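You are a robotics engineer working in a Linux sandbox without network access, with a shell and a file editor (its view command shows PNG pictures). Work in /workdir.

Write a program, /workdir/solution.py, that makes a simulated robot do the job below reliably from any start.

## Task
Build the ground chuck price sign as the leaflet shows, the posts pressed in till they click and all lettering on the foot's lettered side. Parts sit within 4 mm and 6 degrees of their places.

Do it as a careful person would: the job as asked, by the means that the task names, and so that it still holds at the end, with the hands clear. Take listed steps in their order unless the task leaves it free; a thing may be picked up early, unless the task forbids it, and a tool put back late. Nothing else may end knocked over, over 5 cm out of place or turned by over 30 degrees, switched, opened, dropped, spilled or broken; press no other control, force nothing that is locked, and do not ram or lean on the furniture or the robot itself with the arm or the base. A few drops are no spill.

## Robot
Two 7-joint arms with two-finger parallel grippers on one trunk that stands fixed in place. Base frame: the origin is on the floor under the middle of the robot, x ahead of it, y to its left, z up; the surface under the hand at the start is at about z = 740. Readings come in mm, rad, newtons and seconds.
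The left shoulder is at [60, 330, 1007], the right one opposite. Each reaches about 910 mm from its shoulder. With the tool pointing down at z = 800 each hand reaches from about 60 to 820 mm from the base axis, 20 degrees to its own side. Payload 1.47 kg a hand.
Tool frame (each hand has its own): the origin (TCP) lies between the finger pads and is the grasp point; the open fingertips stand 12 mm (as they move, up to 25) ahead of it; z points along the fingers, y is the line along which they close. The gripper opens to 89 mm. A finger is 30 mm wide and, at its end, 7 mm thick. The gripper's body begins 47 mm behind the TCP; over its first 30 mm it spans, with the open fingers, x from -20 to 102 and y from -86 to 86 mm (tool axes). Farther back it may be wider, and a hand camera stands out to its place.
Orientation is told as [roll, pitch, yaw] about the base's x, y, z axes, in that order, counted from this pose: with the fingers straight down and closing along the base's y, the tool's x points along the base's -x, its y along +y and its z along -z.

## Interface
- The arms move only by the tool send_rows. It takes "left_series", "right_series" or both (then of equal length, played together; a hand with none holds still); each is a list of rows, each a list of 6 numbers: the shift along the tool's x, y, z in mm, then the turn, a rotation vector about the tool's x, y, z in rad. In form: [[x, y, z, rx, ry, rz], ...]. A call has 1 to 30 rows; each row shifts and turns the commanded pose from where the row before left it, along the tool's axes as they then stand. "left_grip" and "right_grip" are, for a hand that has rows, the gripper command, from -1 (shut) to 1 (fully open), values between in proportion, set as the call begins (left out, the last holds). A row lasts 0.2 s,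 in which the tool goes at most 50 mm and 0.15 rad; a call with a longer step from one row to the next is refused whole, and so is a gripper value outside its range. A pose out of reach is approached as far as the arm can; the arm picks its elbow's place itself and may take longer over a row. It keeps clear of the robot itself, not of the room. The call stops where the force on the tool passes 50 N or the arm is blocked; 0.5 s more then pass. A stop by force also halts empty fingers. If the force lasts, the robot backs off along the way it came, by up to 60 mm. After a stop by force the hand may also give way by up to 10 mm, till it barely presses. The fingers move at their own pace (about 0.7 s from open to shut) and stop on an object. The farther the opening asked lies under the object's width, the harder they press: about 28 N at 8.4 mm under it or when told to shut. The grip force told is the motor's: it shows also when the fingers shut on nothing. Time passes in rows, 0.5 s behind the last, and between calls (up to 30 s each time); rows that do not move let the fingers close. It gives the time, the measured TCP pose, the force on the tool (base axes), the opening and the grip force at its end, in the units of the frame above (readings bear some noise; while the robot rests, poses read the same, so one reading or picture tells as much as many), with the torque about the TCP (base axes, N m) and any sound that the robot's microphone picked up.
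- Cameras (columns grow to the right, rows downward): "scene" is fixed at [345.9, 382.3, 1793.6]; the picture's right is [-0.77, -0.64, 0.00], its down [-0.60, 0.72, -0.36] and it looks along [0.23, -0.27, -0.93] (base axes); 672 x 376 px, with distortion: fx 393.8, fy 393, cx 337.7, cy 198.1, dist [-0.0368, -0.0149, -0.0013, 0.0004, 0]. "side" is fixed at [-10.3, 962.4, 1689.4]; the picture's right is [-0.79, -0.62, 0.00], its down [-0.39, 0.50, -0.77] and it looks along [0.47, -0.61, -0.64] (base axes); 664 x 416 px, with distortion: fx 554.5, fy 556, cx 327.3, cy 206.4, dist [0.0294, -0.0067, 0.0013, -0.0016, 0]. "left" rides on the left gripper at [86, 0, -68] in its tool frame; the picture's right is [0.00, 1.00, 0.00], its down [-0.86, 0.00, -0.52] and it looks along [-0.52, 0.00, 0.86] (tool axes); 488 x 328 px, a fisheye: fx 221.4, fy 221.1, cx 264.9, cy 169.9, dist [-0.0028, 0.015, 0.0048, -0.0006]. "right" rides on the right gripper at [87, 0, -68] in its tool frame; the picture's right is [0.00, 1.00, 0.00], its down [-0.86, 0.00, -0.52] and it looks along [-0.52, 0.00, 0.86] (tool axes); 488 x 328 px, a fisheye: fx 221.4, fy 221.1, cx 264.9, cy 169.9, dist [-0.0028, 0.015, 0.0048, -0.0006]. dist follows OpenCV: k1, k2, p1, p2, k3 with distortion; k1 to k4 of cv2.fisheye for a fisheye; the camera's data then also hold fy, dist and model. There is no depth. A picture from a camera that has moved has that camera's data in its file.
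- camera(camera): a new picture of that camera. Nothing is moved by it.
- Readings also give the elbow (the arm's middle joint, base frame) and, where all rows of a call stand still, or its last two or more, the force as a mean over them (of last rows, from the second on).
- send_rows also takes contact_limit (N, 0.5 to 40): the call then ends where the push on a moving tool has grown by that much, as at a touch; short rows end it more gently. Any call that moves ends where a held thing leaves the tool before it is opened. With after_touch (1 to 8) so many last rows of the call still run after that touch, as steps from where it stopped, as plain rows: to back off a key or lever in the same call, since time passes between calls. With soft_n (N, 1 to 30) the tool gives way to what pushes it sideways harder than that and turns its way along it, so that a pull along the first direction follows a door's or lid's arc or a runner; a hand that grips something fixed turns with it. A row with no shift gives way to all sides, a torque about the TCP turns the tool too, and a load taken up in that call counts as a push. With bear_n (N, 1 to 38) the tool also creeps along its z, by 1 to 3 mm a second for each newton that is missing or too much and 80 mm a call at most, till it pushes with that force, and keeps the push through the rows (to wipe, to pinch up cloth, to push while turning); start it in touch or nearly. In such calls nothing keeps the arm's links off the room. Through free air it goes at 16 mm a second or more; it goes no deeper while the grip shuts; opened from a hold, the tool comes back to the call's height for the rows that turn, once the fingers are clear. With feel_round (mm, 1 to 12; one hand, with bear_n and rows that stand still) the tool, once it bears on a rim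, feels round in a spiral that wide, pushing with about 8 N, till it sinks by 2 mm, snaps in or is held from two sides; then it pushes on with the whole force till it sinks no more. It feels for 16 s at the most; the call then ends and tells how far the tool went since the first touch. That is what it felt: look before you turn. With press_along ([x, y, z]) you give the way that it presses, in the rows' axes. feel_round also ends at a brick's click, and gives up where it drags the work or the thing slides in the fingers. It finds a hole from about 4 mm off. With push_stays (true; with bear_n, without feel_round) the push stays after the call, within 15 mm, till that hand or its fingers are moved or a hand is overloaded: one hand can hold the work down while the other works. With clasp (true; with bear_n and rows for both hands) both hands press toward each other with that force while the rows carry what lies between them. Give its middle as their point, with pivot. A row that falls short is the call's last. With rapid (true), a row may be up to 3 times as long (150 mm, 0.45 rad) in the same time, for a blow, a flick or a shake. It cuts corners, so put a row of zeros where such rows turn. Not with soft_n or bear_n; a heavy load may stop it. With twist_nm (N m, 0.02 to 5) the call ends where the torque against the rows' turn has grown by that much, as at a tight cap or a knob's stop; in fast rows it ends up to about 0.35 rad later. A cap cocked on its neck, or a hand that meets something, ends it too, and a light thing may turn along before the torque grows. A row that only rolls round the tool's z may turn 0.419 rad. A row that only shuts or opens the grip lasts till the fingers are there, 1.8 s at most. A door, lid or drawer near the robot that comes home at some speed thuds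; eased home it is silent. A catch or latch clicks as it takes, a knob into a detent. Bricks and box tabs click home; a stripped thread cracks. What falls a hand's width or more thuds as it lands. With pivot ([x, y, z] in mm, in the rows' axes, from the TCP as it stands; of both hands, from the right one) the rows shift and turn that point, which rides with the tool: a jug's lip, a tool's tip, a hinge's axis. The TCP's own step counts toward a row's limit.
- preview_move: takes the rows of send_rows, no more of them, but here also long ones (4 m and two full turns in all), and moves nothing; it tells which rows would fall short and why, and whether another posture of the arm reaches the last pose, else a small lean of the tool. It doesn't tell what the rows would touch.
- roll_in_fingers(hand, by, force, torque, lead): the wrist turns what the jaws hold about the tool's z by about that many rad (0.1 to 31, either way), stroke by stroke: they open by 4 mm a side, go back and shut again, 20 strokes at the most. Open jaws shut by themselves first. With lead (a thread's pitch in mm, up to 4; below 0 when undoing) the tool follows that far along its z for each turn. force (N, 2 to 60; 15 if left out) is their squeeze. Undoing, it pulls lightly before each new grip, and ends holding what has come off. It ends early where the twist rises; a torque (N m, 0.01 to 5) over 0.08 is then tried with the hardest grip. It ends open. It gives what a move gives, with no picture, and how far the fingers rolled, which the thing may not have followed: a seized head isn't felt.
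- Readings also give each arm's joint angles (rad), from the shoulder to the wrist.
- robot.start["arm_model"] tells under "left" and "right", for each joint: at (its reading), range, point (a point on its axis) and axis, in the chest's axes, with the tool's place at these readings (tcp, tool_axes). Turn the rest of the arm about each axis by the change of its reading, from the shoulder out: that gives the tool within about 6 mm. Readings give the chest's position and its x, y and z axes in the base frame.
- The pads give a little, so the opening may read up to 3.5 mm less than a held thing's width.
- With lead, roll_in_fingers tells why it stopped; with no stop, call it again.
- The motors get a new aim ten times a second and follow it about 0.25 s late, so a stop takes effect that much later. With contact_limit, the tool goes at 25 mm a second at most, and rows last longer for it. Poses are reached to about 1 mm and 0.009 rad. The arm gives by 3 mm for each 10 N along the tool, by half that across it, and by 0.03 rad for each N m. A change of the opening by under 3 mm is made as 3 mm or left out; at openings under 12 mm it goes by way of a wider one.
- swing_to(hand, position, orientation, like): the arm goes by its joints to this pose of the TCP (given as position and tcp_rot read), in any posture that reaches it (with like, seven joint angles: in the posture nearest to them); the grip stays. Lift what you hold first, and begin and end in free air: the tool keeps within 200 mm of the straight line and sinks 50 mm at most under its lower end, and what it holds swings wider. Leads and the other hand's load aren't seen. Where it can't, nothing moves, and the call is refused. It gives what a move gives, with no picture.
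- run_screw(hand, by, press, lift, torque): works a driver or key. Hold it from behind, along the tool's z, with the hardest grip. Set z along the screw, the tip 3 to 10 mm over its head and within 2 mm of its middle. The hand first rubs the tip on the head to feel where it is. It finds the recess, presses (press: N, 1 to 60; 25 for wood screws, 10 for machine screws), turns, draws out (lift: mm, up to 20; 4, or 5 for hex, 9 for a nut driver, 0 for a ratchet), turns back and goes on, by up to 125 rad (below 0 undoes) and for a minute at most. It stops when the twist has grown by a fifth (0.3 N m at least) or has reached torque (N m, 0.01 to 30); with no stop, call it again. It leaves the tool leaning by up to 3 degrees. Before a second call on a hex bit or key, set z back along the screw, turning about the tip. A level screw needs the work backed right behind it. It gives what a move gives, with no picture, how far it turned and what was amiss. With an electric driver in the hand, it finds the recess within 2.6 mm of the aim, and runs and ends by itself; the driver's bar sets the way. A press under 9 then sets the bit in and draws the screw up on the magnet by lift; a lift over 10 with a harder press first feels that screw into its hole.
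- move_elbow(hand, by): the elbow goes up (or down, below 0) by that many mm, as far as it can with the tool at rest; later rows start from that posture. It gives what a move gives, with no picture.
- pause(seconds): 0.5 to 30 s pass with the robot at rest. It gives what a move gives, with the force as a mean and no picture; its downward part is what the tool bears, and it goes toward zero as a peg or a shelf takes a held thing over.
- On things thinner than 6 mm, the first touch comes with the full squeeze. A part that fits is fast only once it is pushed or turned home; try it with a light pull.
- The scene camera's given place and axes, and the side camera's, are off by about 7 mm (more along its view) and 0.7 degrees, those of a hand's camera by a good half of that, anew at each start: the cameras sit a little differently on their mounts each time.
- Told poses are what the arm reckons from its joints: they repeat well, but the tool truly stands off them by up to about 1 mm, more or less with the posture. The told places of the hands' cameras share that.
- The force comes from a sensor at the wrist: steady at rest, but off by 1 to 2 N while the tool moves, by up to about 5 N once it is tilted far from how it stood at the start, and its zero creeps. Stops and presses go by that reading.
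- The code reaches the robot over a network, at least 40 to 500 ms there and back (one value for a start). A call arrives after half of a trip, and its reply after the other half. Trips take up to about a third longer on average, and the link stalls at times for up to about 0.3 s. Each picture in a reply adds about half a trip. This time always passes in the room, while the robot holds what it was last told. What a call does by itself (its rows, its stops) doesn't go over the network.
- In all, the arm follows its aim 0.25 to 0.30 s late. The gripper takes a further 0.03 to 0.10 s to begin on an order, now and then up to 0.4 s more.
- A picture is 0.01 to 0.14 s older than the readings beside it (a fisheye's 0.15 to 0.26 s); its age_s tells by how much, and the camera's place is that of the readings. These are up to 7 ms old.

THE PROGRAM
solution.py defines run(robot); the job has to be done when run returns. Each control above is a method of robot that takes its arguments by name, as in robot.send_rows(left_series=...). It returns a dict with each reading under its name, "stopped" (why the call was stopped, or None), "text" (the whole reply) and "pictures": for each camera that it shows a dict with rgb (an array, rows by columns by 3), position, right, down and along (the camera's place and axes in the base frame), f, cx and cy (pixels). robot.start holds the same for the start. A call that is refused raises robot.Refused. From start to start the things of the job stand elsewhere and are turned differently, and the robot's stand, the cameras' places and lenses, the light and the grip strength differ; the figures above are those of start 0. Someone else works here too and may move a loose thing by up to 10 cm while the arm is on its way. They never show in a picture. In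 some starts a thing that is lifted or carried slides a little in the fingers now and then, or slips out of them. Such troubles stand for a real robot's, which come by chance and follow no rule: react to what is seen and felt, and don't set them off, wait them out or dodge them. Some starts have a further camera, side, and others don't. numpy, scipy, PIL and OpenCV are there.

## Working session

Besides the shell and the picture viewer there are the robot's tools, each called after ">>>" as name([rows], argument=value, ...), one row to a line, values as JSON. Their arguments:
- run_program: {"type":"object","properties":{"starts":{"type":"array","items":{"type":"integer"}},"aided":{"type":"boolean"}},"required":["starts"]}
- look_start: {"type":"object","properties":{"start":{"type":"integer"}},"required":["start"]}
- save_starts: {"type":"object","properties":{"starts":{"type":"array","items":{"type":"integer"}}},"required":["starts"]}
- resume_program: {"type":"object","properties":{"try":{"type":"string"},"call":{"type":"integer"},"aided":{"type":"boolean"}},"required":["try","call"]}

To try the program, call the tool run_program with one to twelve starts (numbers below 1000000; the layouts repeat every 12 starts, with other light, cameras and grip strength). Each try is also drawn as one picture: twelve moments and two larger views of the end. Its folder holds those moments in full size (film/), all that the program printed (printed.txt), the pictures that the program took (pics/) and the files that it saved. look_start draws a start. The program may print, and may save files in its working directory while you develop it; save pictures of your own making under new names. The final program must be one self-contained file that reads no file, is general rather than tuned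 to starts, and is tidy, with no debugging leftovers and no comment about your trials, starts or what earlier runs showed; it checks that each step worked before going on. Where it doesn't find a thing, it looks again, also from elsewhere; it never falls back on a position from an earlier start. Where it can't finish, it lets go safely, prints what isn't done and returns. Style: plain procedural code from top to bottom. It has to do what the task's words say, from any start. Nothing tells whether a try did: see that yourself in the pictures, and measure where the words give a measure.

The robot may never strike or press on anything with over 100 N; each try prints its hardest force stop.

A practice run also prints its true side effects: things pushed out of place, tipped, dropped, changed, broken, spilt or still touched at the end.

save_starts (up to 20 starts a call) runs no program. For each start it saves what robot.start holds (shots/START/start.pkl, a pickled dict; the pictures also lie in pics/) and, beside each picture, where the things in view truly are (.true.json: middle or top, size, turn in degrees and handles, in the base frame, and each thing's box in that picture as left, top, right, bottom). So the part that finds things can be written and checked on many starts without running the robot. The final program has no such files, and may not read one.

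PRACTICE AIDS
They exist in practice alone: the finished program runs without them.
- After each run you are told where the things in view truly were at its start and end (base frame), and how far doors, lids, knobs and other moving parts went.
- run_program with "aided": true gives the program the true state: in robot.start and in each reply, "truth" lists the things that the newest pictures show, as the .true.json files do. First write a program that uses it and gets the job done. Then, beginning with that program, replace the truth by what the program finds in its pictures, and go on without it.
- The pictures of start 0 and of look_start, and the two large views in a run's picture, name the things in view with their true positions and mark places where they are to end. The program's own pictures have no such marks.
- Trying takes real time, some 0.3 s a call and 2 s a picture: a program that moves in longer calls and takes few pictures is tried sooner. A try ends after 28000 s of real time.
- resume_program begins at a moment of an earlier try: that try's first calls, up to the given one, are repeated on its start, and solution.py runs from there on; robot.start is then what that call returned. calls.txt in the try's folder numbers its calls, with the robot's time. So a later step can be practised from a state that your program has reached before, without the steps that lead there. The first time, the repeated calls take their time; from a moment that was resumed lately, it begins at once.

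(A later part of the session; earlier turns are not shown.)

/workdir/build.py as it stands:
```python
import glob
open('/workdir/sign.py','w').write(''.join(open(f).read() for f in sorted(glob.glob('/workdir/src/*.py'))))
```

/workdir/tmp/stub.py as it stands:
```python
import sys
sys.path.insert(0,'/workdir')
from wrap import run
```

>>> run_program(starts=[1200,2401,3602,4803,6004,7205,8406,9607,10808,12009,13210,14411])

```text
start 1200: the program ran to its end; ended at 1274 s after 748 calls; force stops 1, the hardest at 50 N; side effects: none; picture: runs/023_start1200/film.png
truly, at the start (base frame, mm): price rail middle [663.0, 366.0, 751.0], turned 91.0 degrees; dollar tile middle [381.0, -216.0, 746.0], turned 12.0 degrees; figure three tile middle [586.0, -316.0, 746.0], turned -175.0 degrees; point tile middle [588.0, -198.0, 772.0], turned -106.0 degrees; figure nine tile middle [710.0, 24.0, 746.0], turned -95.0 degrees; figure eight tile middle [730.0, -96.0, 746.0], turned 174.0 degrees; ground chuck panel middle [594.0, 387.0, 774.0], turned -87.0 degrees; cross bar middle [733.0, 433.0, 755.0], turned -88.0 degrees; offer flag middle [725.0, 142.0, 777.0], turned -111.0 degrees; grooved post middle [817.0, -51.0, 828.0], turned -82.0 degrees; grooved post middle [825.0, -110.0, 828.0], turned -82.0 degrees; figure four tile middle [528.0, -198.0, 781.0], turned -90.0 degrees; ground round panel middle [508.0, 430.0, 774.0], turned -90.0 degrees; panel holder middle [508.0, 430.0, 748.0], turned -90.0 degrees; tile holder middle [528.0, -230.0, 750.0], turned -90.0 degrees; figure seven tile middle [633.0, -198.0, 781.0], turned -90.0 degrees
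truly, at the end (base frame, mm): price rail middle [608.0, 100.0, 787.0], turned -90.0 degrees; dollar tile middle [609.0, 177.0, 818.0], turned -90.0 degrees; figure three tile middle [609.0, 139.0, 818.0], turned -90.0 degrees; point tile middle [608.0, 100.0, 818.0], turned -90.0 degrees; figure nine tile middle [609.0, 61.0, 818.0], turned -90.0 degrees; figure eight tile middle [608.0, 22.0, 818.0], turned -90.0 degrees; ground chuck panel middle [608.0, 100.0, 876.0], turned -90.0 degrees; cross bar middle [608.0, 101.0, 918.0], turned -90.0 degrees; offer flag middle [608.0, 100.0, 949.0], turned -90.0 degrees; grooved post middle [608.0, 215.0, 835.0], turned -90.0 degrees; grooved post middle [608.0, -15.0, 835.0], turned -90.0 degrees; ground round panel middle [508.0, 430.0, 774.0], turned -90.0 degrees; panel holder middle [508.0, 430.0, 748.0], turned -90.0 degrees; figure six tile middle [528.0, -326.0, 780.0], turned -90.0 degrees; panel holder middle [594.0, 387.0, 748.0], turned -87.0 degrees
The sign is built.

start 2401: the program ran to its end; ended at 1599 s after 950 calls; force stops 0; side effects: none; picture: runs/023_start2401/film.png
truly, at the start (base frame, mm): price rail middle [688.0, 382.0, 751.0], turned 100.0 degrees; dollar tile middle [400.0, -152.0, 746.0], turned -87.0 degrees; figure three tile middle [681.0, -311.0, 746.0], turned 5.0 degrees; point tile middle [465.0, 12.0, 746.0], turned 100.0 degrees; figure nine tile middle [403.0, -106.0, 746.0], turned 119.0 degrees; figure eight tile middle [886.0, -245.0, 746.0], turned 137.0 degrees; ground chuck panel middle [606.0, 301.0, 774.0], turned -93.0 degrees; cross bar middle [746.0, 345.0, 755.0], turned -90.0 degrees; offer flag middle [727.0, -96.0, 777.0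], turned -73.0 degrees; grooved post middle [738.0, -235.0, 828.0], turned -90.0 degrees; grooved post middle [738.0, -295.0, 828.0], turned -90.0 degrees; ground round panel middle [508.0, 330.0, 774.0], turned -90.0 degrees; figure six tile middle [528.0, -426.0, 780.0], turned -90.0 degrees; sign foot middle [608.0, 0.0, 758.0], turned -90.0 degrees; panel holder middle [508.0, 330.0, 748.0], turned -90.0 degrees; panel holder middle [606.0, 301.0, 748.0], turned -93.0 degrees
truly, at the end (base frame, mm): price rail middle [608.0, 0.0, 787.0], turned -90.0 degrees; dollar tile middle [609.0, 78.0, 818.0], turned -90.0 degrees; figure three tile middle [609.0, 39.0, 818.0], turned -90.0 degrees; point tile middle [608.0, 0.0, 818.0], turned -90.0 degrees; figure nine tile middle [609.0, -39.0, 818.0], turned -90.0 degrees; figure eight tile middle [608.0, -78.0, 818.0], turned -90.0 degrees; ground chuck panel middle [608.0, 0.0, 876.0], turned -90.0 degrees; cross bar middle [608.0, 1.0, 918.0], turned -90.0 degrees; offer flag middle [608.0, 1.0, 949.0], turned -90.0 degrees; grooved post middle [608.0, 115.0, 835.0], turned -90.0 degrees; grooved post middle [608.0, -115.0, 835.0], turned -90.0 degrees; figure six tile middle [528.0, -426.0, 780.0], turned -90.0 degrees; ground round panel middle [508.0, 330.0, 774.0], turned -90.0 degrees; panel holder middle [508.0, 330.0, 748.0], turned -90.0 degrees; figure four tile middle [528.0, -298.0, 781.0], turned -90.0 degrees; tile holder middle [528.0, -330.0, 750.0], turned -90.0 degrees
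Setback: the left hand missed the tile.
Setback: the tile has moved.
Setback: the flag slipped out of the right hand.
Setback: the flag is not in its seat.
The sign is built.

start 3602: the program ran to its end; ended at 1769 s after 956 calls; force stops 0; side effects: none; picture: runs/023_start3602/film.png
truly, at the start (base frame, mm): price rail middle [676.0, 472.0, 751.0], turned -90.0 degrees; dollar tile middle [819.0, -206.0, 746.0], turned 147.0 degrees; figure three tile middle [625.0, -403.0, 772.0], turned 59.0 degrees; point tile middle [580.0, -252.0, 746.0], turned -167.0 degrees; figure nine tile middle [558.0, -439.0, 746.0], turned 47.0 degrees; figure eight tile middle [421.0, -7.0, 746.0], turned 179.0 degrees; ground chuck panel middle [599.0, 466.0, 774.0], turned -83.0 degrees; cross bar middle [735.0, 459.0, 755.0], turned -95.0 degrees; offer flag middle [742.0, 101.0, 777.0], turned -116.0 degrees; grooved post middle [732.0, -136.0, 828.0], turned -94.0 degrees; grooved post middle [728.0, -196.0, 828.0], turned -94.0 degrees; figure four tile middle [528.0, -198.0, 781.0], turned -90.0 degrees; tile holder middle [528.0, -230.0, 750.0], turned -90.0 degrees; figure six tile middle [528.0, -326.0, 780.0], turned -90.0 degrees; figure seven tile middle [633.0, -198.0, 781.0], turned -90.0 degrees; tile holder middle [633.0, -230.0, 750.0], turned -90.0 degrees
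truly, at the end (base frame, mm): price rail middle [608.0, 100.0, 787.0], turned -90.0 degrees; dollar tile middle [609.0, 179.0, 818.0], turned -90.0 degrees; figure three tile middle [609.0, 139.0, 818.0], turned -90.0 degrees; point tile middle [609.0, 100.0, 818.0], turned -90.0 degrees; figure nine tile middle [609.0, 61.0, 818.0], turned -90.0 degrees; figure eight tile middle [608.0, 22.0, 818.0], turned -90.0 degrees; ground chuck panel middle [608.0, 101.0, 876.0], turned -90.0 degrees; cross bar middle [608.0, 101.0, 918.0], turned -90.0 degrees; offer flag middle [609.0, 100.0, 949.0], turned -90.0 degrees; grooved post middle [608.0, 215.0, 835.0], turned 90.0 degrees; grooved post middle [608.0, -15.0, 835.0], turned -90.0 degrees; ground round panel middle [508.0, 431.0, 774.0], turned -90.0 degrees; panel holder middle [508.0, 430.0, 748.0], turned -90.0 degrees; figure six tile middle [528.0, -326.0, 780.0], turned -90.0 degrees; panel holder middle [599.0, 466.0, 748.0], turned -83.0 degrees
Setback: the post slipped out of the right hand.
Setback: the post is not in its seat.
Setback: the tile slipped out of the left hand.
Setback: the tile is not in its seat.
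Setback: the tile has slid in the fingers.
The sign is built.

start 4803: the program ran to its end; ended at 2282 s after 1226 calls; force stops 0; side effects: none; picture: runs/023_start4803/film.png
truly, at the start (base frame, mm): price rail middle [693.0, 395.0, 751.0], turned 101.0 degrees; dollar tile middle [423.0, -86.0, 746.0], turned 120.0 degrees; figure three tile middle [383.0, -342.0, 746.0], turned -72.0 degrees; point tile middle [815.0, -1.0, 746.0], turned -48.0 degrees; figure nine tile middle [457.0, 52.0, 746.0], turned 122.0 degrees; figure eight tile middle [631.0, -562.0, 746.0], turned 102.0 degrees; ground chuck panel middle [607.0, 333.0, 774.0], turned -83.0 degrees; cross bar middle [754.0, 362.0, 755.0], turned -91.0 degrees; offer flag middle [718.0, 12.0, 777.0], turned -100.0 degrees; grooved post middle [726.0, -179.0, 828.0], turned -75.0 degrees; grooved post middle [741.0, -237.0, 828.0], turned -75.0 degrees; ground round panel middle [508.0, 330.0, 774.0], turned -90.0 degrees; figure four tile middle [528.0, -298.0, 781.0], turned -90.0 degrees; panel holder middle [508.0, 330.0, 748.0], turned -90.0 degrees; tile holder middle [528.0, -330.0, 750.0], turned -90.0 degrees; figure seven tile middle [633.0, -298.0, 781.0], turned -90.0 degrees
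truly, at the end (base frame, mm): price rail middle [608.0, 0.0, 787.0], turned -90.0 degrees; dollar tile middle [609.0, 78.0, 818.0], turned -90.0 degrees; figure three tile middle [609.0, 39.0, 818.0], turned -90.0 degrees; point tile middle [609.0, 0.0, 818.0], turned -90.0 degrees; figure nine tile middle [609.0, -39.0, 818.0], turned -90.0 degrees; figure eight tile middle [609.0, -79.0, 818.0], turned -90.0 degrees; ground chuck panel middle [608.0, -1.0, 876.0], turned -90.0 degrees; cross bar middle [608.0, 0.0, 918.0], turned -90.0 degrees; offer flag middle [608.0, 0.0, 949.0], turned -90.0 degrees; grooved post middle [608.0, 115.0, 835.0], turned 90.0 degrees; grooved post middle [608.0, -115.0, 835.0], turned -90.0 degrees; figure six tile middle [528.0, -426.0, 780.0], turned -90.0 degrees; ground round panel middle [508.0, 330.0, 774.0], turned -90.0 degrees; panel holder middle [508.0, 330.0, 748.0], turned -90.0 degrees; figure four tile middle [528.0, -298.0, 781.0], turned -90.0 degrees; tile holder middle [528.0, -330.0, 750.0], turned -90.0 degrees
Setback: the right hand missed the tile.
Setback: the tile has moved.
Setback: the tile slipped out of the left hand.
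Setback: the tile is not in its seat.
Setback: the tile slipped out of the left hand.
Setback: the tile is not in its seat.
Setback: the tile has moved.
Setback: the tile may not lie as it seems to.
The sign is built.

start 6004: the program ran to its end; ended at 1868 s after 1174 calls; force stops 0; side effects: none; picture: runs/023_start6004/film.png
truly, at the start (base frame, mm): price rail middle [652.0, 280.0, 751.0], turned -94.0 degrees; dollar tile middle [426.0, -289.0, 746.0], turned 7.0 degrees; figure three tile middle [588.0, -310.0, 772.0], turned 51.0 degrees; point tile middle [566.0, -520.0, 746.0], turned 126.0 degrees; figure nine tile middle [849.0, -278.0, 746.0], turned -128.0 degrees; figure eight tile middle [330.0, -70.0, 746.0], turned -44.0 degrees; ground chuck panel middle [583.0, 282.0, 774.0], turned -87.0 degrees; cross bar middle [730.0, 313.0, 755.0], turned -92.0 degrees; offer flag middle [724.0, 78.0, 777.0], turned -112.0 degrees; grooved post middle [720.0, -252.0, 828.0], turned -94.0 degrees; grooved post middle [716.0, -312.0, 828.0], turned -94.0 degrees; figure four tile middle [528.0, -298.0, 781.0], turned -90.0 degrees; tile holder middle [528.0, -330.0, 750.0], turned -90.0 degrees; figure seven tile middle [633.0, -298.0, 781.0], turned -90.0 degrees; figure six tile middle [528.0, -426.0, 780.0], turned -90.0 degrees; tile holder middle [633.0, -330.0, 750.0], turned -90.0 degrees
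truly, at the end (base frame, mm): price rail middle [608.0, 1.0, 787.0], turned -90.0 degrees; dollar tile middle [609.0, 79.0, 818.0], turned -90.0 degrees; figure three tile middle [608.0, 40.0, 818.0], turned -90.0 degrees; point tile middle [609.0, 1.0, 818.0], turned -90.0 degrees; figure nine tile middle [609.0, -38.0, 818.0], turned -90.0 degrees; figure eight tile middle [608.0, -77.0, 818.0], turned -90.0 degrees; ground chuck panel middle [608.0, 1.0, 876.0], turned -90.0 degrees; cross bar middle [608.0, 0.0, 918.0], turned -90.0 degrees; offer flag middle [608.0, 0.0, 949.0], turned -90.0 degrees; grooved post middle [608.0, 115.0, 835.0], turned -90.0 degrees; grooved post middle [608.0, -115.0, 835.0], turned -90.0 degrees; figure six tile middle [528.0, -426.0, 780.0], turned -90.0 degrees; ground round panel middle [508.0, 330.0, 774.0], turned -90.0 degrees; panel holder middle [508.0, 330.0, 748.0], turned -90.0 degrees; figure four tile middle [528.0, -298.0, 781.0], turned -90.0 degrees; tile holder middle [528.0, -330.0, 750.0], turned -90.0 degrees
Setback: the post slipped out of the right hand.
Setback: the post is not in its seat.
Setback: the tile slipped out of the left hand.
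Setback: the tile is not in its seat.
Setback: the tile slipped out of the right hand.
Setback: the tile is not in its seat.
Setback: the panel slipped out of the left hand.
The sign is built.

start 7205: the program ran to its end; ended at 1351 s after 820 calls; force stops 0; side effects: none; picture: runs/023_start7205/film.png
truly, at the start (base frame, mm): price rail middle [681.0, 385.0, 751.0], turned -87.0 degrees; dollar tile middle [633.0, -61.0, 746.0], turned -95.0 degrees; figure three tile middle [404.0, -212.0, 746.0], turned 6.0 degrees; point tile middle [461.0, 53.0, 746.0], turned -63.0 degrees; figure nine tile middle [688.0, -413.0, 746.0], turned 162.0 degrees; figure eight tile middle [413.0, -95.0, 746.0], turned -167.0 degrees; ground chuck panel middle [596.0, 446.0, 774.0], turned -82.0 degrees; cross bar middle [740.0, 426.0, 755.0], turned -95.0 degrees; offer flag middle [724.0, 174.0, 777.0], turned -87.0 degrees; grooved post middle [845.0, -14.0, 828.0], turned -93.0 degrees; grooved post middle [842.0, -74.0, 828.0], turned -93.0 degrees; ground round panel middle [508.0, 430.0, 774.0], turned -90.0 degrees; sign foot middle [608.0, 100.0, 758.0], turned -90.0 degrees; panel holder middle [508.0, 430.0, 748.0], turned -90.0 degrees; figure four tile middle [528.0, -198.0, 781.0], turned -90.0 degrees; panel holder middle [596.0, 446.0, 748.0], turned -82.0 degrees
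truly, at the end (base frame, mm): price rail middle [608.0, 100.0, 787.0], turned -90.0 degrees; dollar tile middle [609.0, 178.0, 818.0], turned -90.0 degrees; figure three tile middle [609.0, 139.0, 818.0], turned -90.0 degrees; point tile middle [609.0, 100.0, 818.0], turned -90.0 degrees; figure nine tile middle [609.0, 61.0, 818.0], turned -90.0 degrees; figure eight tile middle [609.0, 22.0, 818.0], turned -90.0 degrees; ground chuck panel middle [608.0, 100.0, 876.0], turned -90.0 degrees; cross bar middle [608.0, 100.0, 918.0], turned 90.0 degrees; offer flag middle [609.0, 101.0, 949.0], turned -90.0 degrees; grooved post middle [608.0, 215.0, 835.0], turned -90.0 degrees; grooved post middle [608.0, -15.0, 835.0], turned -90.0 degrees; ground round panel middle [508.0, 430.0, 774.0], turned -90.0 degrees; panel holder middle [508.0, 430.0, 748.0], turned -90.0 degrees; figure six tile middle [528.0, -326.0, 780.0], turned -90.0 degrees; panel holder middle [596.0, 446.0, 748.0], turned -82.0 degrees
Setback: the panel has slid in the fingers.
Setback: the bar slipped out of the left hand.
The sign is built.

start 8406: the program ran to its end; ended at 1210 s after 698 calls; force stops 0; side effects: none; picture: runs/023_start8406/film.png
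truly, at the start (base frame, mm): price rail middle [670.0, 564.0, 751.0], turned 82.0 degrees; dollar tile middle [386.0, -45.0, 746.0], turned -111.0 degrees; figure three tile middle [731.0, 68.0, 746.0], turned -173.0 degrees; point tile middle [482.0, 254.0, 746.0], turned -171.0 degrees; figure nine tile middle [523.0, 133.0, 746.0], turned -9.0 degrees; figure eight tile middle [628.0, -337.0, 746.0], turned -76.0 degrees; ground chuck panel middle [592.0, 534.0, 774.0], turned -94.0 degrees; cross bar middle [739.0, 444.0, 755.0], turned -85.0 degrees; offer flag middle [723.0, 192.0, 777.0], turned -103.0 degrees; grooved post middle [763.0, -53.0, 828.0], turned -92.0 degrees; grooved post middle [760.0, -113.0, 828.0], turned -92.0 degrees; figure four tile middle [508.0, -134.0, 781.0], turned -80.0 degrees; figure seven tile middle [633.0, -98.0, 781.0], turned -90.0 degrees; tile holder middle [514.0, -166.0, 750.0], turned -80.0 degrees; tile holder middle [633.0, -130.0, 750.0], turned -90.0 degrees; sign foot middle [608.0, 200.0, 758.0], turned -90.0 degrees
truly, at the end (base frame, mm): price rail middle [608.0, 199.0, 787.0], turned -90.0 degrees; dollar tile middle [609.0, 278.0, 818.0], turned -90.0 degrees; figure three tile middle [609.0, 238.0, 818.0], turned -90.0 degrees; point tile middle [609.0, 200.0, 818.0], turned -90.0 degrees; figure nine tile middle [609.0, 160.0, 818.0], turned -90.0 degrees; figure eight tile middle [609.0, 121.0, 818.0], turned -90.0 degrees; ground chuck panel middle [608.0, 200.0, 876.0], turned -90.0 degrees; cross bar middle [608.0, 200.0, 918.0], turned -90.0 degrees; offer flag middle [609.0, 200.0, 949.0], turned -89.0 degrees; grooved post middle [608.0, 315.0, 835.0], turned -90.0 degrees; grooved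 post middle [608.0, 85.0, 835.0], turned -90.0 degrees; ground round panel middle [508.0, 530.0, 774.0], turned -90.0 degrees; panel holder middle [508.0, 530.0, 748.0], turned -90.0 degrees; panel holder middle [592.0, 534.0, 748.0], turned -94.0 degrees
Setback: the post has slid in the fingers.
The sign is built.

start 9607: the program ran to its end; ended at 1209 s after 705 calls; force stops 0; side effects: none; picture: runs/023_start9607/film.png
truly, at the start (base frame, mm): price rail middle [679.0, 275.0, 751.0], turned -84.0 degrees; dollar tile middle [461.0, -58.0, 746.0], turned -129.0 degrees; figure three tile middle [374.0, -109.0, 746.0], turned 27.0 degrees; point tile middle [361.0, -344.0, 746.0], turned 124.0 degrees; figure nine tile middle [716.0, -60.0, 746.0], turned -167.0 degrees; figure eight tile middle [702.0, -247.0, 746.0], turned 3.0 degrees; ground chuck panel middle [608.0, 356.0, 774.0], turned -87.0 degrees; cross bar middle [734.0, 300.0, 755.0], turned -87.0 degrees; offer flag middle [722.0, 59.0, 777.0], turned -96.0 degrees; grooved post middle [844.0, -182.0, 828.0], turned -108.0 degrees; grooved post middle [826.0, -239.0, 828.0], turned -108.0 degrees; figure four tile middle [528.0, -298.0, 781.0], turned -90.0 degrees; ground round panel middle [508.0, 330.0, 774.0], turned -90.0 degrees; tile holder middle [528.0, -330.0, 750.0], turned -90.0 degrees; panel holder middle [508.0, 330.0, 748.0], turned -90.0 degrees; figure seven tile middle [633.0, -298.0, 781.0], turned -90.0 degrees
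truly, at the end (base frame, mm): price rail middle [608.0, 0.0, 787.0], turned -90.0 degrees; dollar tile middle [609.0, 78.0, 818.0], turned -90.0 degrees; figure three tile middle [609.0, 39.0, 818.0], turned -90.0 degrees; point tile middle [608.0, -1.0, 818.0], turned -90.0 degrees; figure nine tile middle [609.0, -40.0, 818.0], turned -90.0 degrees; figure eight tile middle [609.0, -78.0, 818.0], turned -90.0 degrees; ground chuck panel middle [608.0, 0.0, 876.0], turned -90.0 degrees; cross bar middle [608.0, 0.0, 918.0], turned -90.0 degrees; offer flag middle [608.0, 0.0, 949.0], turned -90.0 degrees; grooved post middle [608.0, -115.0, 835.0], turned -90.0 degrees; grooved post middle [608.0, 115.0, 835.0], turned -90.0 degrees; figure six tile middle [528.0, -426.0, 780.0], turned -90.0 degrees; ground round panel middle [508.0, 330.0, 774.0], turned -90.0 degrees; panel holder middle [508.0, 330.0, 748.0], turned -90.0 degrees; figure four tile middle [528.0, -298.0, 781.0], turned -90.0 degrees; tile holder middle [528.0, -330.0, 750.0], turned -90.0 degrees
The sign is built.

start 10808: the program ran to its end; ended at 1650 s after 957 calls; force stops 0; side effects: none; picture: runs/023_start10808/film.png
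truly, at the start (base frame, mm): price rail middle [671.0, 350.0, 751.0], turned -85.0 degrees; dollar tile middle [449.0, -221.0, 746.0], turned -23.0 degrees; figure three tile middle [608.0, -460.0, 746.0], turned 121.0 degrees; point tile middle [886.0, -160.0, 746.0], turned 22.0 degrees; figure nine tile middle [481.0, 90.0, 746.0], turned 146.0 degrees; figure eight tile middle [467.0, -319.0, 754.0], turned 64.0 degrees; ground chuck panel middle [592.0, 390.0, 774.0], turned -97.0 degrees; cross bar middle [765.0, 381.0, 755.0], turned 97.0 degrees; offer flag middle [755.0, 64.0, 777.0], turned -65.0 degrees; grooved post middle [724.0, -158.0, 828.0], turned -96.0 degrees; grooved post middle [718.0, -217.0, 828.0], turned -96.0 degrees; ground round panel middle [508.0, 380.0, 774.0], turned -90.0 degrees; figure four tile middle [528.0, -248.0, 781.0], turned -90.0 degrees; panel holder middle [508.0, 380.0, 748.0], turned -90.0 degrees; panel holder middle [592.0, 390.0, 748.0], turned -97.0 degrees; tile holder middle [528.0, -280.0, 750.0], turned -90.0 degrees
truly, at the end (base frame, mm): price rail middle [608.0, 50.0, 787.0], turned -90.0 degrees; dollar tile middle [608.0, 128.0, 818.0], turned -90.0 degrees; figure three tile middle [608.0, 89.0, 818.0], turned -90.0 degrees; point tile middle [608.0, 50.0, 818.0], turned -90.0 degrees; figure nine tile middle [609.0, 11.0, 818.0], turned -90.0 degrees; figure eight tile middle [609.0, -28.0, 818.0], turned -90.0 degrees; ground chuck panel middle [608.0, 49.0, 876.0], turned -90.0 degrees; cross bar middle [608.0, 50.0, 918.0], turned 90.0 degrees; offer flag middle [608.0, 50.0, 949.0], turned -90.0 degrees; grooved post middle [608.0, 165.0, 835.0], turned -90.0 degrees; grooved post middle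 [608.0, -65.0, 835.0], turned -90.0 degrees; ground round panel middle [508.0, 380.0, 774.0], turned -90.0 degrees; figure six tile middle [528.0, -376.0, 780.0], turned -90.0 degrees; panel holder middle [508.0, 380.0, 748.0], turned -90.0 degrees; panel holder middle [591.0, 390.0, 748.0], turned -97.0 degrees
Setback: the post has slid in the fingers.
Setback: the post has slid in the fingers.
Setback: the tile slipped out of the right hand.
Setback: the tile is not in its seat.
Setback: the tile has slid in the fingers.
Setback: the tile slipped out of the left hand.
Setback: the panel has slid in the fingers.
The sign is built.

start 12009: the program ran to its end; ended at 1174 s after 740 calls; force stops 0; side effects: none; picture: runs/023_start12009/film.png
truly, at the start (base frame, mm): price rail middle [682.0, 355.0, 751.0], turned -90.0 degrees; dollar tile middle [714.0, -49.0, 746.0], turned -88.0 degrees; figure three tile middle [909.0, -189.0, 746.0], turned 159.0 degrees; point tile middle [426.0, 34.0, 746.0], turned 96.0 degrees; figure nine tile middle [420.0, -73.0, 746.0], turned 172.0 degrees; figure eight tile middle [498.0, -36.0, 746.0], turned -63.0 degrees; ground chuck panel middle [614.0, 330.0, 774.0], turned -94.0 degrees; cross bar middle [747.0, 417.0, 755.0], turned -83.0 degrees; offer flag middle [732.0, 91.0, 777.0], turned -100.0 degrees; grooved post middle [726.0, -276.0, 828.0], turned -84.0 degrees; grooved post middle [733.0, -336.0, 828.0], turned -84.0 degrees; figure four tile middle [528.0, -298.0, 781.0], turned -90.0 degrees; tile holder middle [528.0, -330.0, 750.0], turned -90.0 degrees; figure seven tile middle [633.0, -298.0, 781.0], turned -90.0 degrees; figure six tile middle [528.0, -426.0, 780.0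], turned -90.0 degrees; sign foot middle [608.0, 0.0, 758.0], turned -90.0 degrees
truly, at the end (base frame, mm): price rail middle [608.0, 0.0, 787.0], turned -90.0 degrees; dollar tile middle [609.0, 78.0, 818.0], turned -90.0 degrees; figure three tile middle [609.0, 39.0, 818.0], turned -90.0 degrees; point tile middle [609.0, 0.0, 818.0], turned -90.0 degrees; figure nine tile middle [609.0, -38.0, 818.0], turned -90.0 degrees; figure eight tile middle [609.0, -78.0, 818.0], turned -90.0 degrees; ground chuck panel middle [608.0, 0.0, 876.0], turned -90.0 degrees; cross bar middle [608.0, 0.0, 918.0], turned -90.0 degrees; offer flag middle [609.0, 0.0, 949.0], turned -90.0 degrees; grooved post middle [608.0, 115.0, 835.0], turned 90.0 degrees; grooved post middle [608.0, -115.0, 835.0], turned -90.0 degrees; figure six tile middle [528.0, -426.0, 780.0], turned -90.0 degrees; ground round panel middle [508.0, 330.0, 774.0], turned -90.0 degrees; panel holder middle [508.0, 330.0, 748.0], turned -90.0 degrees; figure four tile middle [528.0, -298.0, 781.0], turned -90.0 degrees; tile holder middle [528.0, -330.0, 750.0], turned -90.0 degrees
Setback: the tile has slid in the fingers.
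Setback: the tile has slid in the fingers.
The sign is built.

start 13210: the program ran to its end; ended at 1504 s after 828 calls; force stops 0; side effects: none; picture: runs/023_start13210/film.png
truly, at the start (base frame, mm): price rail middle [695.0, 331.0, 751.0], turned -95.0 degrees; dollar tile middle [515.0, -544.0, 746.0], turned -113.0 degrees; figure three tile middle [339.0, -84.0, 746.0], turned 33.0 degrees; point tile middle [858.0, -183.0, 746.0], turned 175.0 degrees; figure nine tile middle [481.0, -127.0, 746.0], turned 83.0 degrees; figure eight tile middle [718.0, -147.0, 746.0], turned 136.0 degrees; ground chuck panel middle [612.0, 301.0, 774.0], turned -99.0 degrees; cross bar middle [756.0, 374.0, 755.0], turned 92.0 degrees; offer flag middle [760.0, 36.0, 777.0], turned -109.0 degrees; grooved post middle [707.0, -291.0, 828.0], turned -82.0 degrees; grooved post middle [715.0, -351.0, 828.0], turned -82.0 degrees; ground round panel middle [508.0, 330.0, 774.0], turned -90.0 degrees; panel holder middle [508.0, 330.0, 748.0], turned -90.0 degrees; figure six tile middle [528.0, -426.0, 780.0], turned -90.0 degrees; panel holder middle [612.0, 301.0, 748.0], turned -99.0 degrees; sign foot middle [608.0, 0.0, 758.0], turned -90.0 degrees
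truly, at the end (base frame, mm): price rail middle [608.0, -1.0, 787.0], turned -90.0 degrees; dollar tile middle [609.0, 77.0, 818.0], turned -90.0 degrees; figure three tile middle [608.0, 39.0, 818.0], turned -90.0 degrees; point tile middle [608.0, -1.0, 818.0], turned -90.0 degrees; figure nine tile middle [608.0, -39.0, 818.0], turned -90.0 degrees; figure eight tile middle [608.0, -79.0, 818.0], turned -90.0 degrees; ground chuck panel middle [608.0, -1.0, 876.0], turned -90.0 degrees; cross bar middle [608.0, 0.0, 918.0], turned 90.0 degrees; offer flag middle [608.0, 0.0, 949.0], turned -90.0 degrees; grooved post middle [608.0, 115.0, 835.0], turned 90.0 degrees; grooved post middle [608.0, -115.0, 835.0], turned -90.0 degrees; figure six tile middle [528.0, -426.0, 780.0], turned -90.0 degrees; ground round panel middle [508.0, 330.0, 774.0], turned -90.0 degrees; panel holder middle [508.0, 330.0, 748.0], turned -90.0 degrees; figure four tile middle [528.0, -298.0, 781.0], turned -90.0 degrees; tile holder middle [528.0, -330.0, 750.0], turned -90.0 degrees
Setback: the tile slipped out of the right hand.
Setback: the left hand missed the tile.
The sign is built.

start 14411: the program ran to its end; ended at 1767 s after 1041 calls; force stops 0; side effects: none; picture: runs/023_start14411/film.png
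truly, at the start (base frame, mm): price rail middle [676.0, 470.0, 751.0], turned 97.0 degrees; dollar tile middle [471.0, 242.0, 746.0], turned -145.0 degrees; figure three tile middle [592.0, -22.0, 746.0], turned 85.0 degrees; point tile middle [455.0, 27.0, 746.0], turned 74.0 degrees; figure nine tile middle [579.0, -149.0, 746.0], turned 166.0 degrees; figure eight tile middle [432.0, -199.0, 746.0], turned -42.0 degrees; ground chuck panel middle [593.0, 464.0, 774.0], turned -91.0 degrees; cross bar middle [754.0, 454.0, 755.0], turned -88.0 degrees; offer flag middle [727.0, 169.0, 777.0], turned -114.0 degrees; grooved post middle [819.0, -16.0, 828.0], turned -98.0 degrees; grooved post middle [811.0, -75.0, 828.0], turned -98.0 degrees; figure four tile middle [528.0, -148.0, 781.0], turned -90.0 degrees; tile holder middle [528.0, -180.0, 750.0], turned -90.0 degrees; figure seven tile middle [633.0, -148.0, 781.0], turned -90.0 degrees; figure six tile middle [528.0, -276.0, 780.0], turned -90.0 degrees; tile holder middle [633.0, -180.0, 750.0], turned -90.0 degrees
truly, at the end (base frame, mm): price rail middle [608.0, 150.0, 787.0], turned -90.0 degrees; dollar tile middle [609.0, 228.0, 818.0], turned -90.0 degrees; figure three tile middle [608.0, 189.0, 818.0], turned -90.0 degrees; point tile middle [608.0, 150.0, 818.0], turned -91.0 degrees; figure nine tile middle [608.0, 111.0, 818.0], turned -89.0 degrees; figure eight tile middle [609.0, 72.0, 818.0], turned -90.0 degrees; ground chuck panel middle [608.0, 149.0, 876.0], turned -90.0 degrees; cross bar middle [608.0, 151.0, 918.0], turned -90.0 degrees; offer flag middle [608.0, 150.0, 949.0], turned -90.0 degrees; grooved post middle [608.0, 35.0, 835.0], turned -90.0 degrees; grooved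 post middle [608.0, 265.0, 835.0], turned -90.0 degrees; ground round panel middle [508.0, 480.0, 774.0], turned -90.0 degrees; panel holder middle [508.0, 480.0, 748.0], turned -90.0 degrees; panel holder middle [593.0, 464.0, 748.0], turned -91.0 degrees; figure six tile middle [528.0, -276.0, 780.0], turned -90.0 degrees
Setback: the rail slipped out of the left hand.
Setback: the rail is not in its seat.
Setback: the rail has slid in the fingers.
Setback: the tile slipped out of the right hand.
Setback: the left hand missed the tile.
Setback: the tile has moved.
The sign is built.
```

```bash
cd /workdir; md5sum solution.py tmp/final_v2.py; ls runs/023_start1200 | head; wc -l runs/023_start1200/calls.txt; head -5 runs/023_start1200/calls.txt | cut -c1-250; grep -n -i -E "force|stop|block|50" runs/023_start1200/calls.txt | cut -c1-200 | head -20; cat runs/023_start1200/printed.txt
```

```text
54fb25561569da60dde9c3f75e8bbf4c  solution.py
54fb25561569da60dde9c3f75e8bbf4c  tmp/final_v2.py
calls.txt
film
film.png
pics
printed.txt
solution.py
747 runs/023_start1200/calls.txt
1 3.1 s swing_to
2 4.8 s swing_to
3 5.8 s send_rows
4 8.4 s swing_to
5 9.6 s pause
31:31 50.0 s swing_to
50:50 79.9 s pause
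150:150 280.1 s send_rows
200:200 350.8 s send_rows
250:250 437.8 s pause
259:259 450.6 s send_rows
282:282 501.5 s swing_to
283:283 502.7 s pause
284:284 502.9 s camera
285:285 503.9 s send_rows
286:286 507.6 s send_rows
287:287 509.7 s send_rows
350:350 615.1 s send_rows
433:433 750.4 s send_rows
450:450 780.9 s swing_to
500:500 880.5 s send_rows
501:501 881.6 s send_rows
502:502 885.3 s send_rows
503:503 887.8 s send_rows
504:504 890.8 s swing_to
The sign is built.
```

View /workdir/runs/023_start1200/film.png

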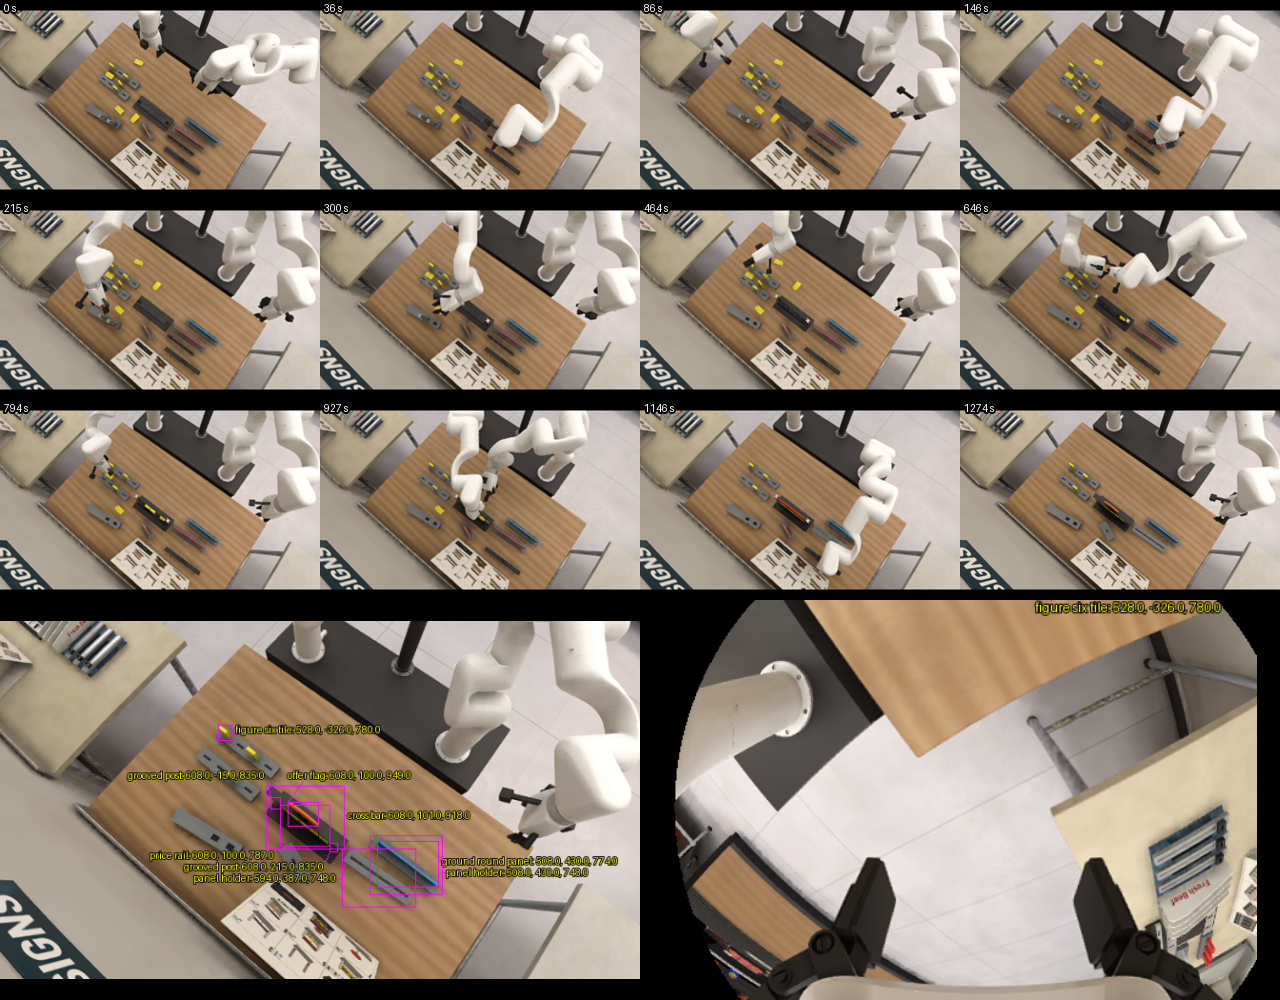

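```bash
cd /workdir && awk '{printf "%s:%s+%.1f ", $1, substr($4,1,4), $2-p; p=$2} NR%14==0{print ""}' runs/023_start1200/calls.txt | sed -n 8,16p; echo; grep -h "bear_n" runs/02[0-2]*/log.txt | grep -v "bear_n=6" | sed -E 's/ +/ /g' | awk '{for(i=1;i<=NF;i++) if($i ~ /^bear_n/) b=$i; s=($0 ~ /snap/)?"snap":"-"; c[b" "s]++} END{for(k in c) print k, c[k]}' | sort; grep -h "bear_n=38" runs/0*/log.txt | sed -E 's/ +/ /g' | cut -c1-140 | tail -25
```

```text
99:send+1.1 100:swin+1.8 101:swin+2.5 102:swin+4.3 103:swin+2.3 104:swin+2.3 105:swin+2.2 106:paus+1.2 107:came+0.2 108:swin+2.2 109:swin+2.1 110:swin+1.9 111:swin+2.1 112:paus+1.2 
113:came+0.2 114:send+2.5 115:swin+2.1 116:swin+2.0 117:paus+1.2 118:came+0.2 119:send+1.0 120:send+3.7 121:send+1.6 122:send+3.7 123:swin+1.8 124:swin+1.8 125:swin+3.8 126:paus+1.1 
127:came+0.2 128:came+0.3 129:send+1.9 130:send+2.1 131:paus+1.2 132:came+0.2 133:came+0.3 134:send+1.2 135:send+2.1 136:send+1.6 137:send+1.3 138:paus+1.2 139:came+0.1 140:came+0.3 
141:send+1.8 142:swin+2.8 143:swin+2.8 144:swin+2.2 145:swin+2.3 146:send+0.9 147:send+2.7 148:send+1.5 149:send+1.3 150:send+1.0 151:swin+2.1 152:swin+2.6 153:swin+2.3 154:swin+2.3 
155:swin+2.4 156:paus+1.2 157:came+0.2 158:swin+2.1 159:swin+2.0 160:swin+1.9 161:paus+1.2 162:came+0.2 163:send+2.8 164:swin+1.1 165:swin+2.9 166:paus+1.2 167:came+0.2 168:send+1.0 
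169:send+3.5 170:send+1.3 171:send+3.8 172:swin+2.0 173:swin+2.8 174:swin+2.2 175:paus+1.2 176:came+0.1 177:came+0.3 178:send+1.2 179:send+2.1 180:paus+1.2 181:came+0.1 182:came+0.3 
183:send+1.2 184:send+1.5 185:send+0.9 186:send+1.2 187:paus+1.2 188:came+0.2 189:came+0.2 190:send+1.2 191:send+1.6 192:send+1.7 193:send+1.7 194:paus+1.2 195:came+0.1 196:came+0.3 
197:send+1.2 198:send+1.6 199:send+1.0 200:send+0.9 201:paus+1.2 202:came+0.3 203:came+0.3 204:send+1.1 205:send+2.1 206:send+2.0 207:send+1.3 208:paus+1.2 209:came+0.2 210:came+0.2 
211:send+1.8 212:swin+1.7 213:swin+2.0 214:send+1.1 215:send+2.7 216:send+2.7 217:send+2.7 218:send+1.9 219:send+1.1 220:swin+2.5 221:swin+1.8 222:swin+1.7 223:swin+2.4 224:swin+2.8 

bear_n=20 - 25
bear_n=20 snap 25
bear_n=29 - 3
bear_n=29 snap 22
bear_n=38 - 6
 # 148 send_ l [608.5 214.9 939.6] F [-17.4 5. 38.3] gap 0.0 n10 bear_n=38 heard: snap
 # 126 send_ l [610.1 213.9 939.4] F [-13. 3.4 38.1] gap 0.0 n10 bear_n=38 heard: snap
 # 289 send_ r [ 614.3 -113.9 939.8] F [-6.4 -2.5 38.7] gap 0.0 n10 bear_n=38 
 # 290 send_ r [ 614.1 -113.6 939.8] F [-4.5 -2.1 36.8] gap 0.0 n10 bear_n=38 
 # 299 send_ r [ 614.3 -113.2 940. ] F [-6. -2.1 38.1] gap 0.0 n10 bear_n=38 
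 # 300 send_ r [ 614.3 -113. 940. ] F [-5.8 -1.9 38.1] gap 0.0 n10 bear_n=38 
 # 309 send_ r [ 613.4 -113.2 939.8] F [-6.5 -1.9 38.3] gap 0.0 n10 bear_n=38 
 # 310 send_ r [ 613.4 -112.7 939.9] F [-6. -1.3 38.1] gap 0.0 n10 bear_n=38 
 # 509 send_ r [ 613.2 -112.3 801.2] F [-10.3 -1.3 36.1] gap 18.0 n10 bear_n=38 
 # 510 send_ r [ 613.3 -112.3 801.2] F [-10.4 -1.8 36.2] gap 18.0 n10 bear_n=38 
 # 520 send_ r [ 611.3 -113.9 801.2] F [-16.1 -4.3 36.9] gap 18.0 n10 bear_n=38 
 # 521 send_ r [ 613.5 -112.8 801.1] F [-9.7 -2.6 36.1] gap 18.0 n10 bear_n=38 
 # 531 send_ r [ 611.1 -112.8 801.1] F [-13. -3.9 35.6] gap 18.0 n10 bear_n=38 
 # 532 send_ r [ 612.5 -112.1 801.2] F [-11.3 -2.9 36. ] gap 18.0 n10 bear_n=38 
```

```bash
cd /workdir && cat wrap.py | head -70
```

```text
"""dev wrapper: logs calls, keeps views and truth"""
import sys, time, pickle, traceback, functools, warnings
warnings.simplefilter('ignore')
sys.path.insert(0,'/workdir')
import numpy as np, sign
from sign import S, HANDS
np.set_printoptions(suppress=True,linewidth=200,precision=1)
LOG=None; SHOTS=[]; depth=[0]; N=[0]; TRUTH={}
def log(*a): print(' '*depth[0]+' '.join(str(x) for x in a),file=LOG,flush=True)
def brief(x):
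    if isinstance(x,sign.Record) and hasattr(x,'kind'): return f'<{x.kind} {x.sign or ""} {sign.middle_of(x)} q{x.quality:.2f}>'
    if isinstance(x,(str,int,bool)) or x is None: return str(x)
    if isinstance(x,(float,np.floating)): return f'{x:.2f}'
    if isinstance(x,sign.Record): return '{'+' '.join(f'{k}={brief(v)}' for k,v in vars(x).items() if k in('cost','hand','width','spare'))+'}'
    return '.'
def trace(name):
    f=getattr(sign,name)
    @functools.wraps(f)
    def g(*a,**k):
        log('>',name,*map(brief,a)); depth[0]+=1; t0=time.process_time()
        try: r=f(*a,**k)
        except sign.Setback as e: depth[0]-=1; log('<',name,'SETBACK',e); raise
        depth[0]-=1; log('<',name,brief(r),*[brief(x) for x in a[:1] if isinstance(x,sign.Record)],f'cpu{time.process_time()-t0:.1f}'); return r
    setattr(sign,name,g)
class Proxy:
    def __init__(s,robot): s.r=robot; s.start=robot.start; s.Refused=robot.Refused
    def __getattr__(s,name):
        def call(**k):
            N[0]+=1
            try: r=getattr(s.r,name)(**k)
            except s.r.Refused as e: log('#',N[0],name,'REFUSED',e); raise
            for t in r.get('truth') or []: TRUTH[t['name'],sum(1 for u in r['truth'][:r['truth'].index(t)] if u['name']==t['name'])]=t
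            if name=='camera': s.last=r; return r
            if name!='pause':
                h=k.get('hand') or ('left' if 'left_series' in k else 'right'); extra=''
                if name=='swing_to': extra='dq%.2f'%abs(np.array(r[h+'_joint angles'])-k['like']).max()
                else: extra=f"n{len(k[h+'_series'])} "+' '.join(f'{a}={b}' for a,b in k.items() if a in('contact_limit','bear_n','soft_n'))
                log('#',N[0],name[:5],h[0],np.array(r[h+'_position']),'F',np.array(r[h+'_contact_force']),'gap',r[h+'_finger_gap'],extra,r['stopped'] or '',*[l for l in r['text'].split('\n') if 'heard' in l])
            return r
        return call
def run(robot,entry=None):
    global LOG
    LOG=open('log.txt','w'); P=Proxy(robot); t0=time.time()
    mk=sign.make_view
    def make_view(hand,picture,tool,boxes):
        v=mk(hand,picture,tool,boxes); v.n=len(SHOTS)
        SHOTS.append(dict(hand=hand,picture={k:x for k,x in picture.items()},tool=tool,robot=boxes,call=N[0],truth=P.last.get('truth'),mount=dict(S.mount),colour=dict(S.table_colour),
            now={k:x for k,x in S.now.items() if k not in('pictures','truth')},things=[(t.kind,t.T.copy(),t.sign,t.sided,any(t is p for p in S.sign),t.quality) for t in S.things],
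            held={h:(x.item.kind,x.grip.copy(),x.width) for h,x in S.held.items() if x}))
        log('@ view',v.n,hand,'call',N[0]); return v
    sign.make_view=make_view
    for n in 'first_look take_stock examine settle pick_up plan_pick measure_held measure_sign show hand_over plan_handover lay_down put_in watch check_seat press_home get_clear search drag check_sign'.split():
        if hasattr(sign,n): trace(n)
    import hooks; hooks.install(sys.modules[__name__],P)
    try: (entry or sign.run)(P)
    except BaseException: print("CRASH",traceback.format_exc()[-160:]); log(traceback.format_exc())
    finally:
        pickle.dump(SHOTS,open('views.pkl','wb')); pickle.dump({k:v for k,v in robot.start.items() if k!='pictures'},open('start.pkl','wb'))
        print(f'calls {N[0]} pics {len(SHOTS)} real {time.time()-t0:.0f} cpu {time.process_time():.0f} built',len(S.sign))
```

```bash
cd /workdir && cat > solution.py <<'EOF'
def run(robot):
    s = robot.start
    print(s.get('stopped'))
    for h in ('left', 'right'):
        print(h, s[h + '_position'], s[h + '_contact_force'], s[h + '_finger_gap'])
    print([l for l in s.get('text', '').split('\n') if 'heard' in l])
EOF
```

```text
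(no output)
```

>>> resume_program(try="023_start1200", call=217)

```text
start 1200: the program ran to its end; ended at 376 s after 0 calls; force stops 1, the hardest at 50 N; side effects: sign post1 is still touched; picture: runs/024_start1200/film.png
truly, at the start (base frame, mm): price rail middle [663.0, 366.0, 751.0], turned 91.0 degrees; dollar tile middle [381.0, -216.0, 746.0], turned 12.0 degrees; figure three tile middle [586.0, -316.0, 746.0], turned -175.0 degrees; point tile middle [588.0, -198.0, 772.0], turned -106.0 degrees; figure nine tile middle [710.0, 24.0, 746.0], turned -95.0 degrees; figure eight tile middle [730.0, -96.0, 746.0], turned 174.0 degrees; ground chuck panel middle [594.0, 387.0, 774.0], turned -87.0 degrees; cross bar middle [733.0, 433.0, 755.0], turned -88.0 degrees; offer flag middle [725.0, 142.0, 777.0], turned -111.0 degrees; grooved post middle [817.0, -51.0, 828.0], turned -82.0 degrees; grooved post middle [825.0, -110.0, 828.0], turned -82.0 degrees; figure four tile middle [528.0, -198.0, 781.0], turned -90.0 degrees; ground round panel middle [508.0, 430.0, 774.0], turned -90.0 degrees; panel holder middle [508.0, 430.0, 748.0], turned -90.0 degrees; tile holder middle [528.0, -230.0, 750.0], turned -90.0 degrees; figure seven tile middle [633.0, -198.0, 781.0], turned -90.0 degrees
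truly, at the end (base frame, mm): price rail middle [663.0, 366.0, 751.0], turned 91.0 degrees; dollar tile middle [381.0, -216.0, 746.0], turned 12.0 degrees; figure three tile middle [586.0, -316.0, 746.0], turned -175.0 degrees; point tile middle [588.0, -198.0, 772.0], turned -106.0 degrees; figure nine tile middle [442.0, -1.0, 746.0], turned -90.0 degrees; figure eight tile middle [730.0, -96.0, 746.0], turned 174.0 degrees; ground chuck panel middle [594.0, 387.0, 774.0], turned -87.0 degrees; cross bar middle [733.0, 433.0, 755.0], turned -88.0 degrees; offer flag middle [725.0, 142.0, 777.0], turned -111.0 degrees; grooved post middle [608.0, 215.0, 835.0], turned -90.0 degrees; grooved post middle [608.0, -15.0, 835.0], turned -90.0 degrees; sign foot middle [608.0, 100.0, 758.0], turned -90.0 degrees; flag holder middle [725.0, 142.0, 750.0], turned -111.0 degrees; figure seven tile middle [633.0, -198.0, 781.0], turned -90.0 degrees; figure four tile middle [528.0, -198.0, 781.0], turned -90.0 degrees; tile holder middle [633.0, -230.0, 750.0], turned -90.0 degrees
None
left [547.0, 62.3, 869.9] [-0.2, -0.4, 0.1] 0.0
right [610.1, -17.2, 938.9] [-10.7, -5.7, 29.1] 0.0
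['heard: snap']
```

>>> resume_program(try="023_start1200", call=148)

```text
start 1200: the program ran to its end; ended at 278 s after 0 calls; force stops 1, the hardest at 50 N; side effects: sign post0 is still touched; picture: runs/025_start1200/film.png
truly, at the start (base frame, mm): price rail middle [663.0, 366.0, 751.0], turned 91.0 degrees; dollar tile middle [381.0, -216.0, 746.0], turned 12.0 degrees; figure three tile middle [586.0, -316.0, 746.0], turned -175.0 degrees; point tile middle [588.0, -198.0, 772.0], turned -106.0 degrees; figure nine tile middle [710.0, 24.0, 746.0], turned -95.0 degrees; figure eight tile middle [730.0, -96.0, 746.0], turned 174.0 degrees; ground chuck panel middle [594.0, 387.0, 774.0], turned -87.0 degrees; cross bar middle [733.0, 433.0, 755.0], turned -88.0 degrees; offer flag middle [725.0, 142.0, 777.0], turned -111.0 degrees; grooved post middle [817.0, -51.0, 828.0], turned -82.0 degrees; grooved post middle [825.0, -110.0, 828.0], turned -82.0 degrees; figure four tile middle [528.0, -198.0, 781.0], turned -90.0 degrees; ground round panel middle [508.0, 430.0, 774.0], turned -90.0 degrees; panel holder middle [508.0, 430.0, 748.0], turned -90.0 degrees; tile holder middle [528.0, -230.0, 750.0], turned -90.0 degrees; figure seven tile middle [633.0, -198.0, 781.0], turned -90.0 degrees
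truly, at the end (base frame, mm): price rail middle [663.0, 366.0, 751.0], turned 91.0 degrees; dollar tile middle [381.0, -216.0, 746.0], turned 12.0 degrees; figure three tile middle [586.0, -316.0, 746.0], turned -175.0 degrees; point tile middle [588.0, -198.0, 772.0], turned -106.0 degrees; figure nine tile middle [442.0, -1.0, 746.0], turned -90.0 degrees; figure eight tile middle [730.0, -96.0, 746.0], turned 174.0 degrees; ground chuck panel middle [594.0, 387.0, 774.0], turned -87.0 degrees; cross bar middle [733.0, 433.0, 755.0], turned -88.0 degrees; offer flag middle [725.0, 142.0, 777.0], turned -111.0 degrees; grooved post middle [608.0, 215.0, 835.0], turned -90.0 degrees; grooved post middle [825.0, -110.0, 828.0], turned -82.0 degrees; sign foot middle [608.0, 100.0, 758.0], turned -90.0 degrees; flag holder middle [725.0, 142.0, 750.0], turned -111.0 degrees; panel holder middle [594.0, 387.0, 748.0], turned -87.0 degrees; ground round panel middle [508.0, 430.0, 774.0], turned -90.0 degrees; panel holder middle [508.0, 430.0, 748.0], turned -90.0 degrees
stopped in row 5 (left hand): the force on the tool passed its limit at 50 N (the readings are from after the stop); the commanded pose is now the measured one
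left [610.0, 213.2, 939.5] [-0.1, -0.2, -0.1] 0.0
right [300.1, -559.5, 1040.0] [-0.2, 0.2, -0.1] 37.6
['heard: snap']
```

```bash
cd /workdir && python build.py && cmp sign.py tmp/final_v2.py && cp tmp/stub.py solution.py && cat runs/023_start*/printed.txt | sed -E 's/(left|right) //; s/the (post|tile|rail|panel|bar|flag)/the part/' | sort | uniq -c; grep -l "slipped out" runs/023_start*/printed.txt | wc -l
```

```text
      4 Setback: the hand missed the part.
      4 Setback: the part has moved.
     10 Setback: the part has slid in the fingers.
     10 Setback: the part is not in its seat.
      1 Setback: the part may not lie as it seems to.
     15 Setback: the part slipped out of the hand.
     12 The sign is built.
8
```

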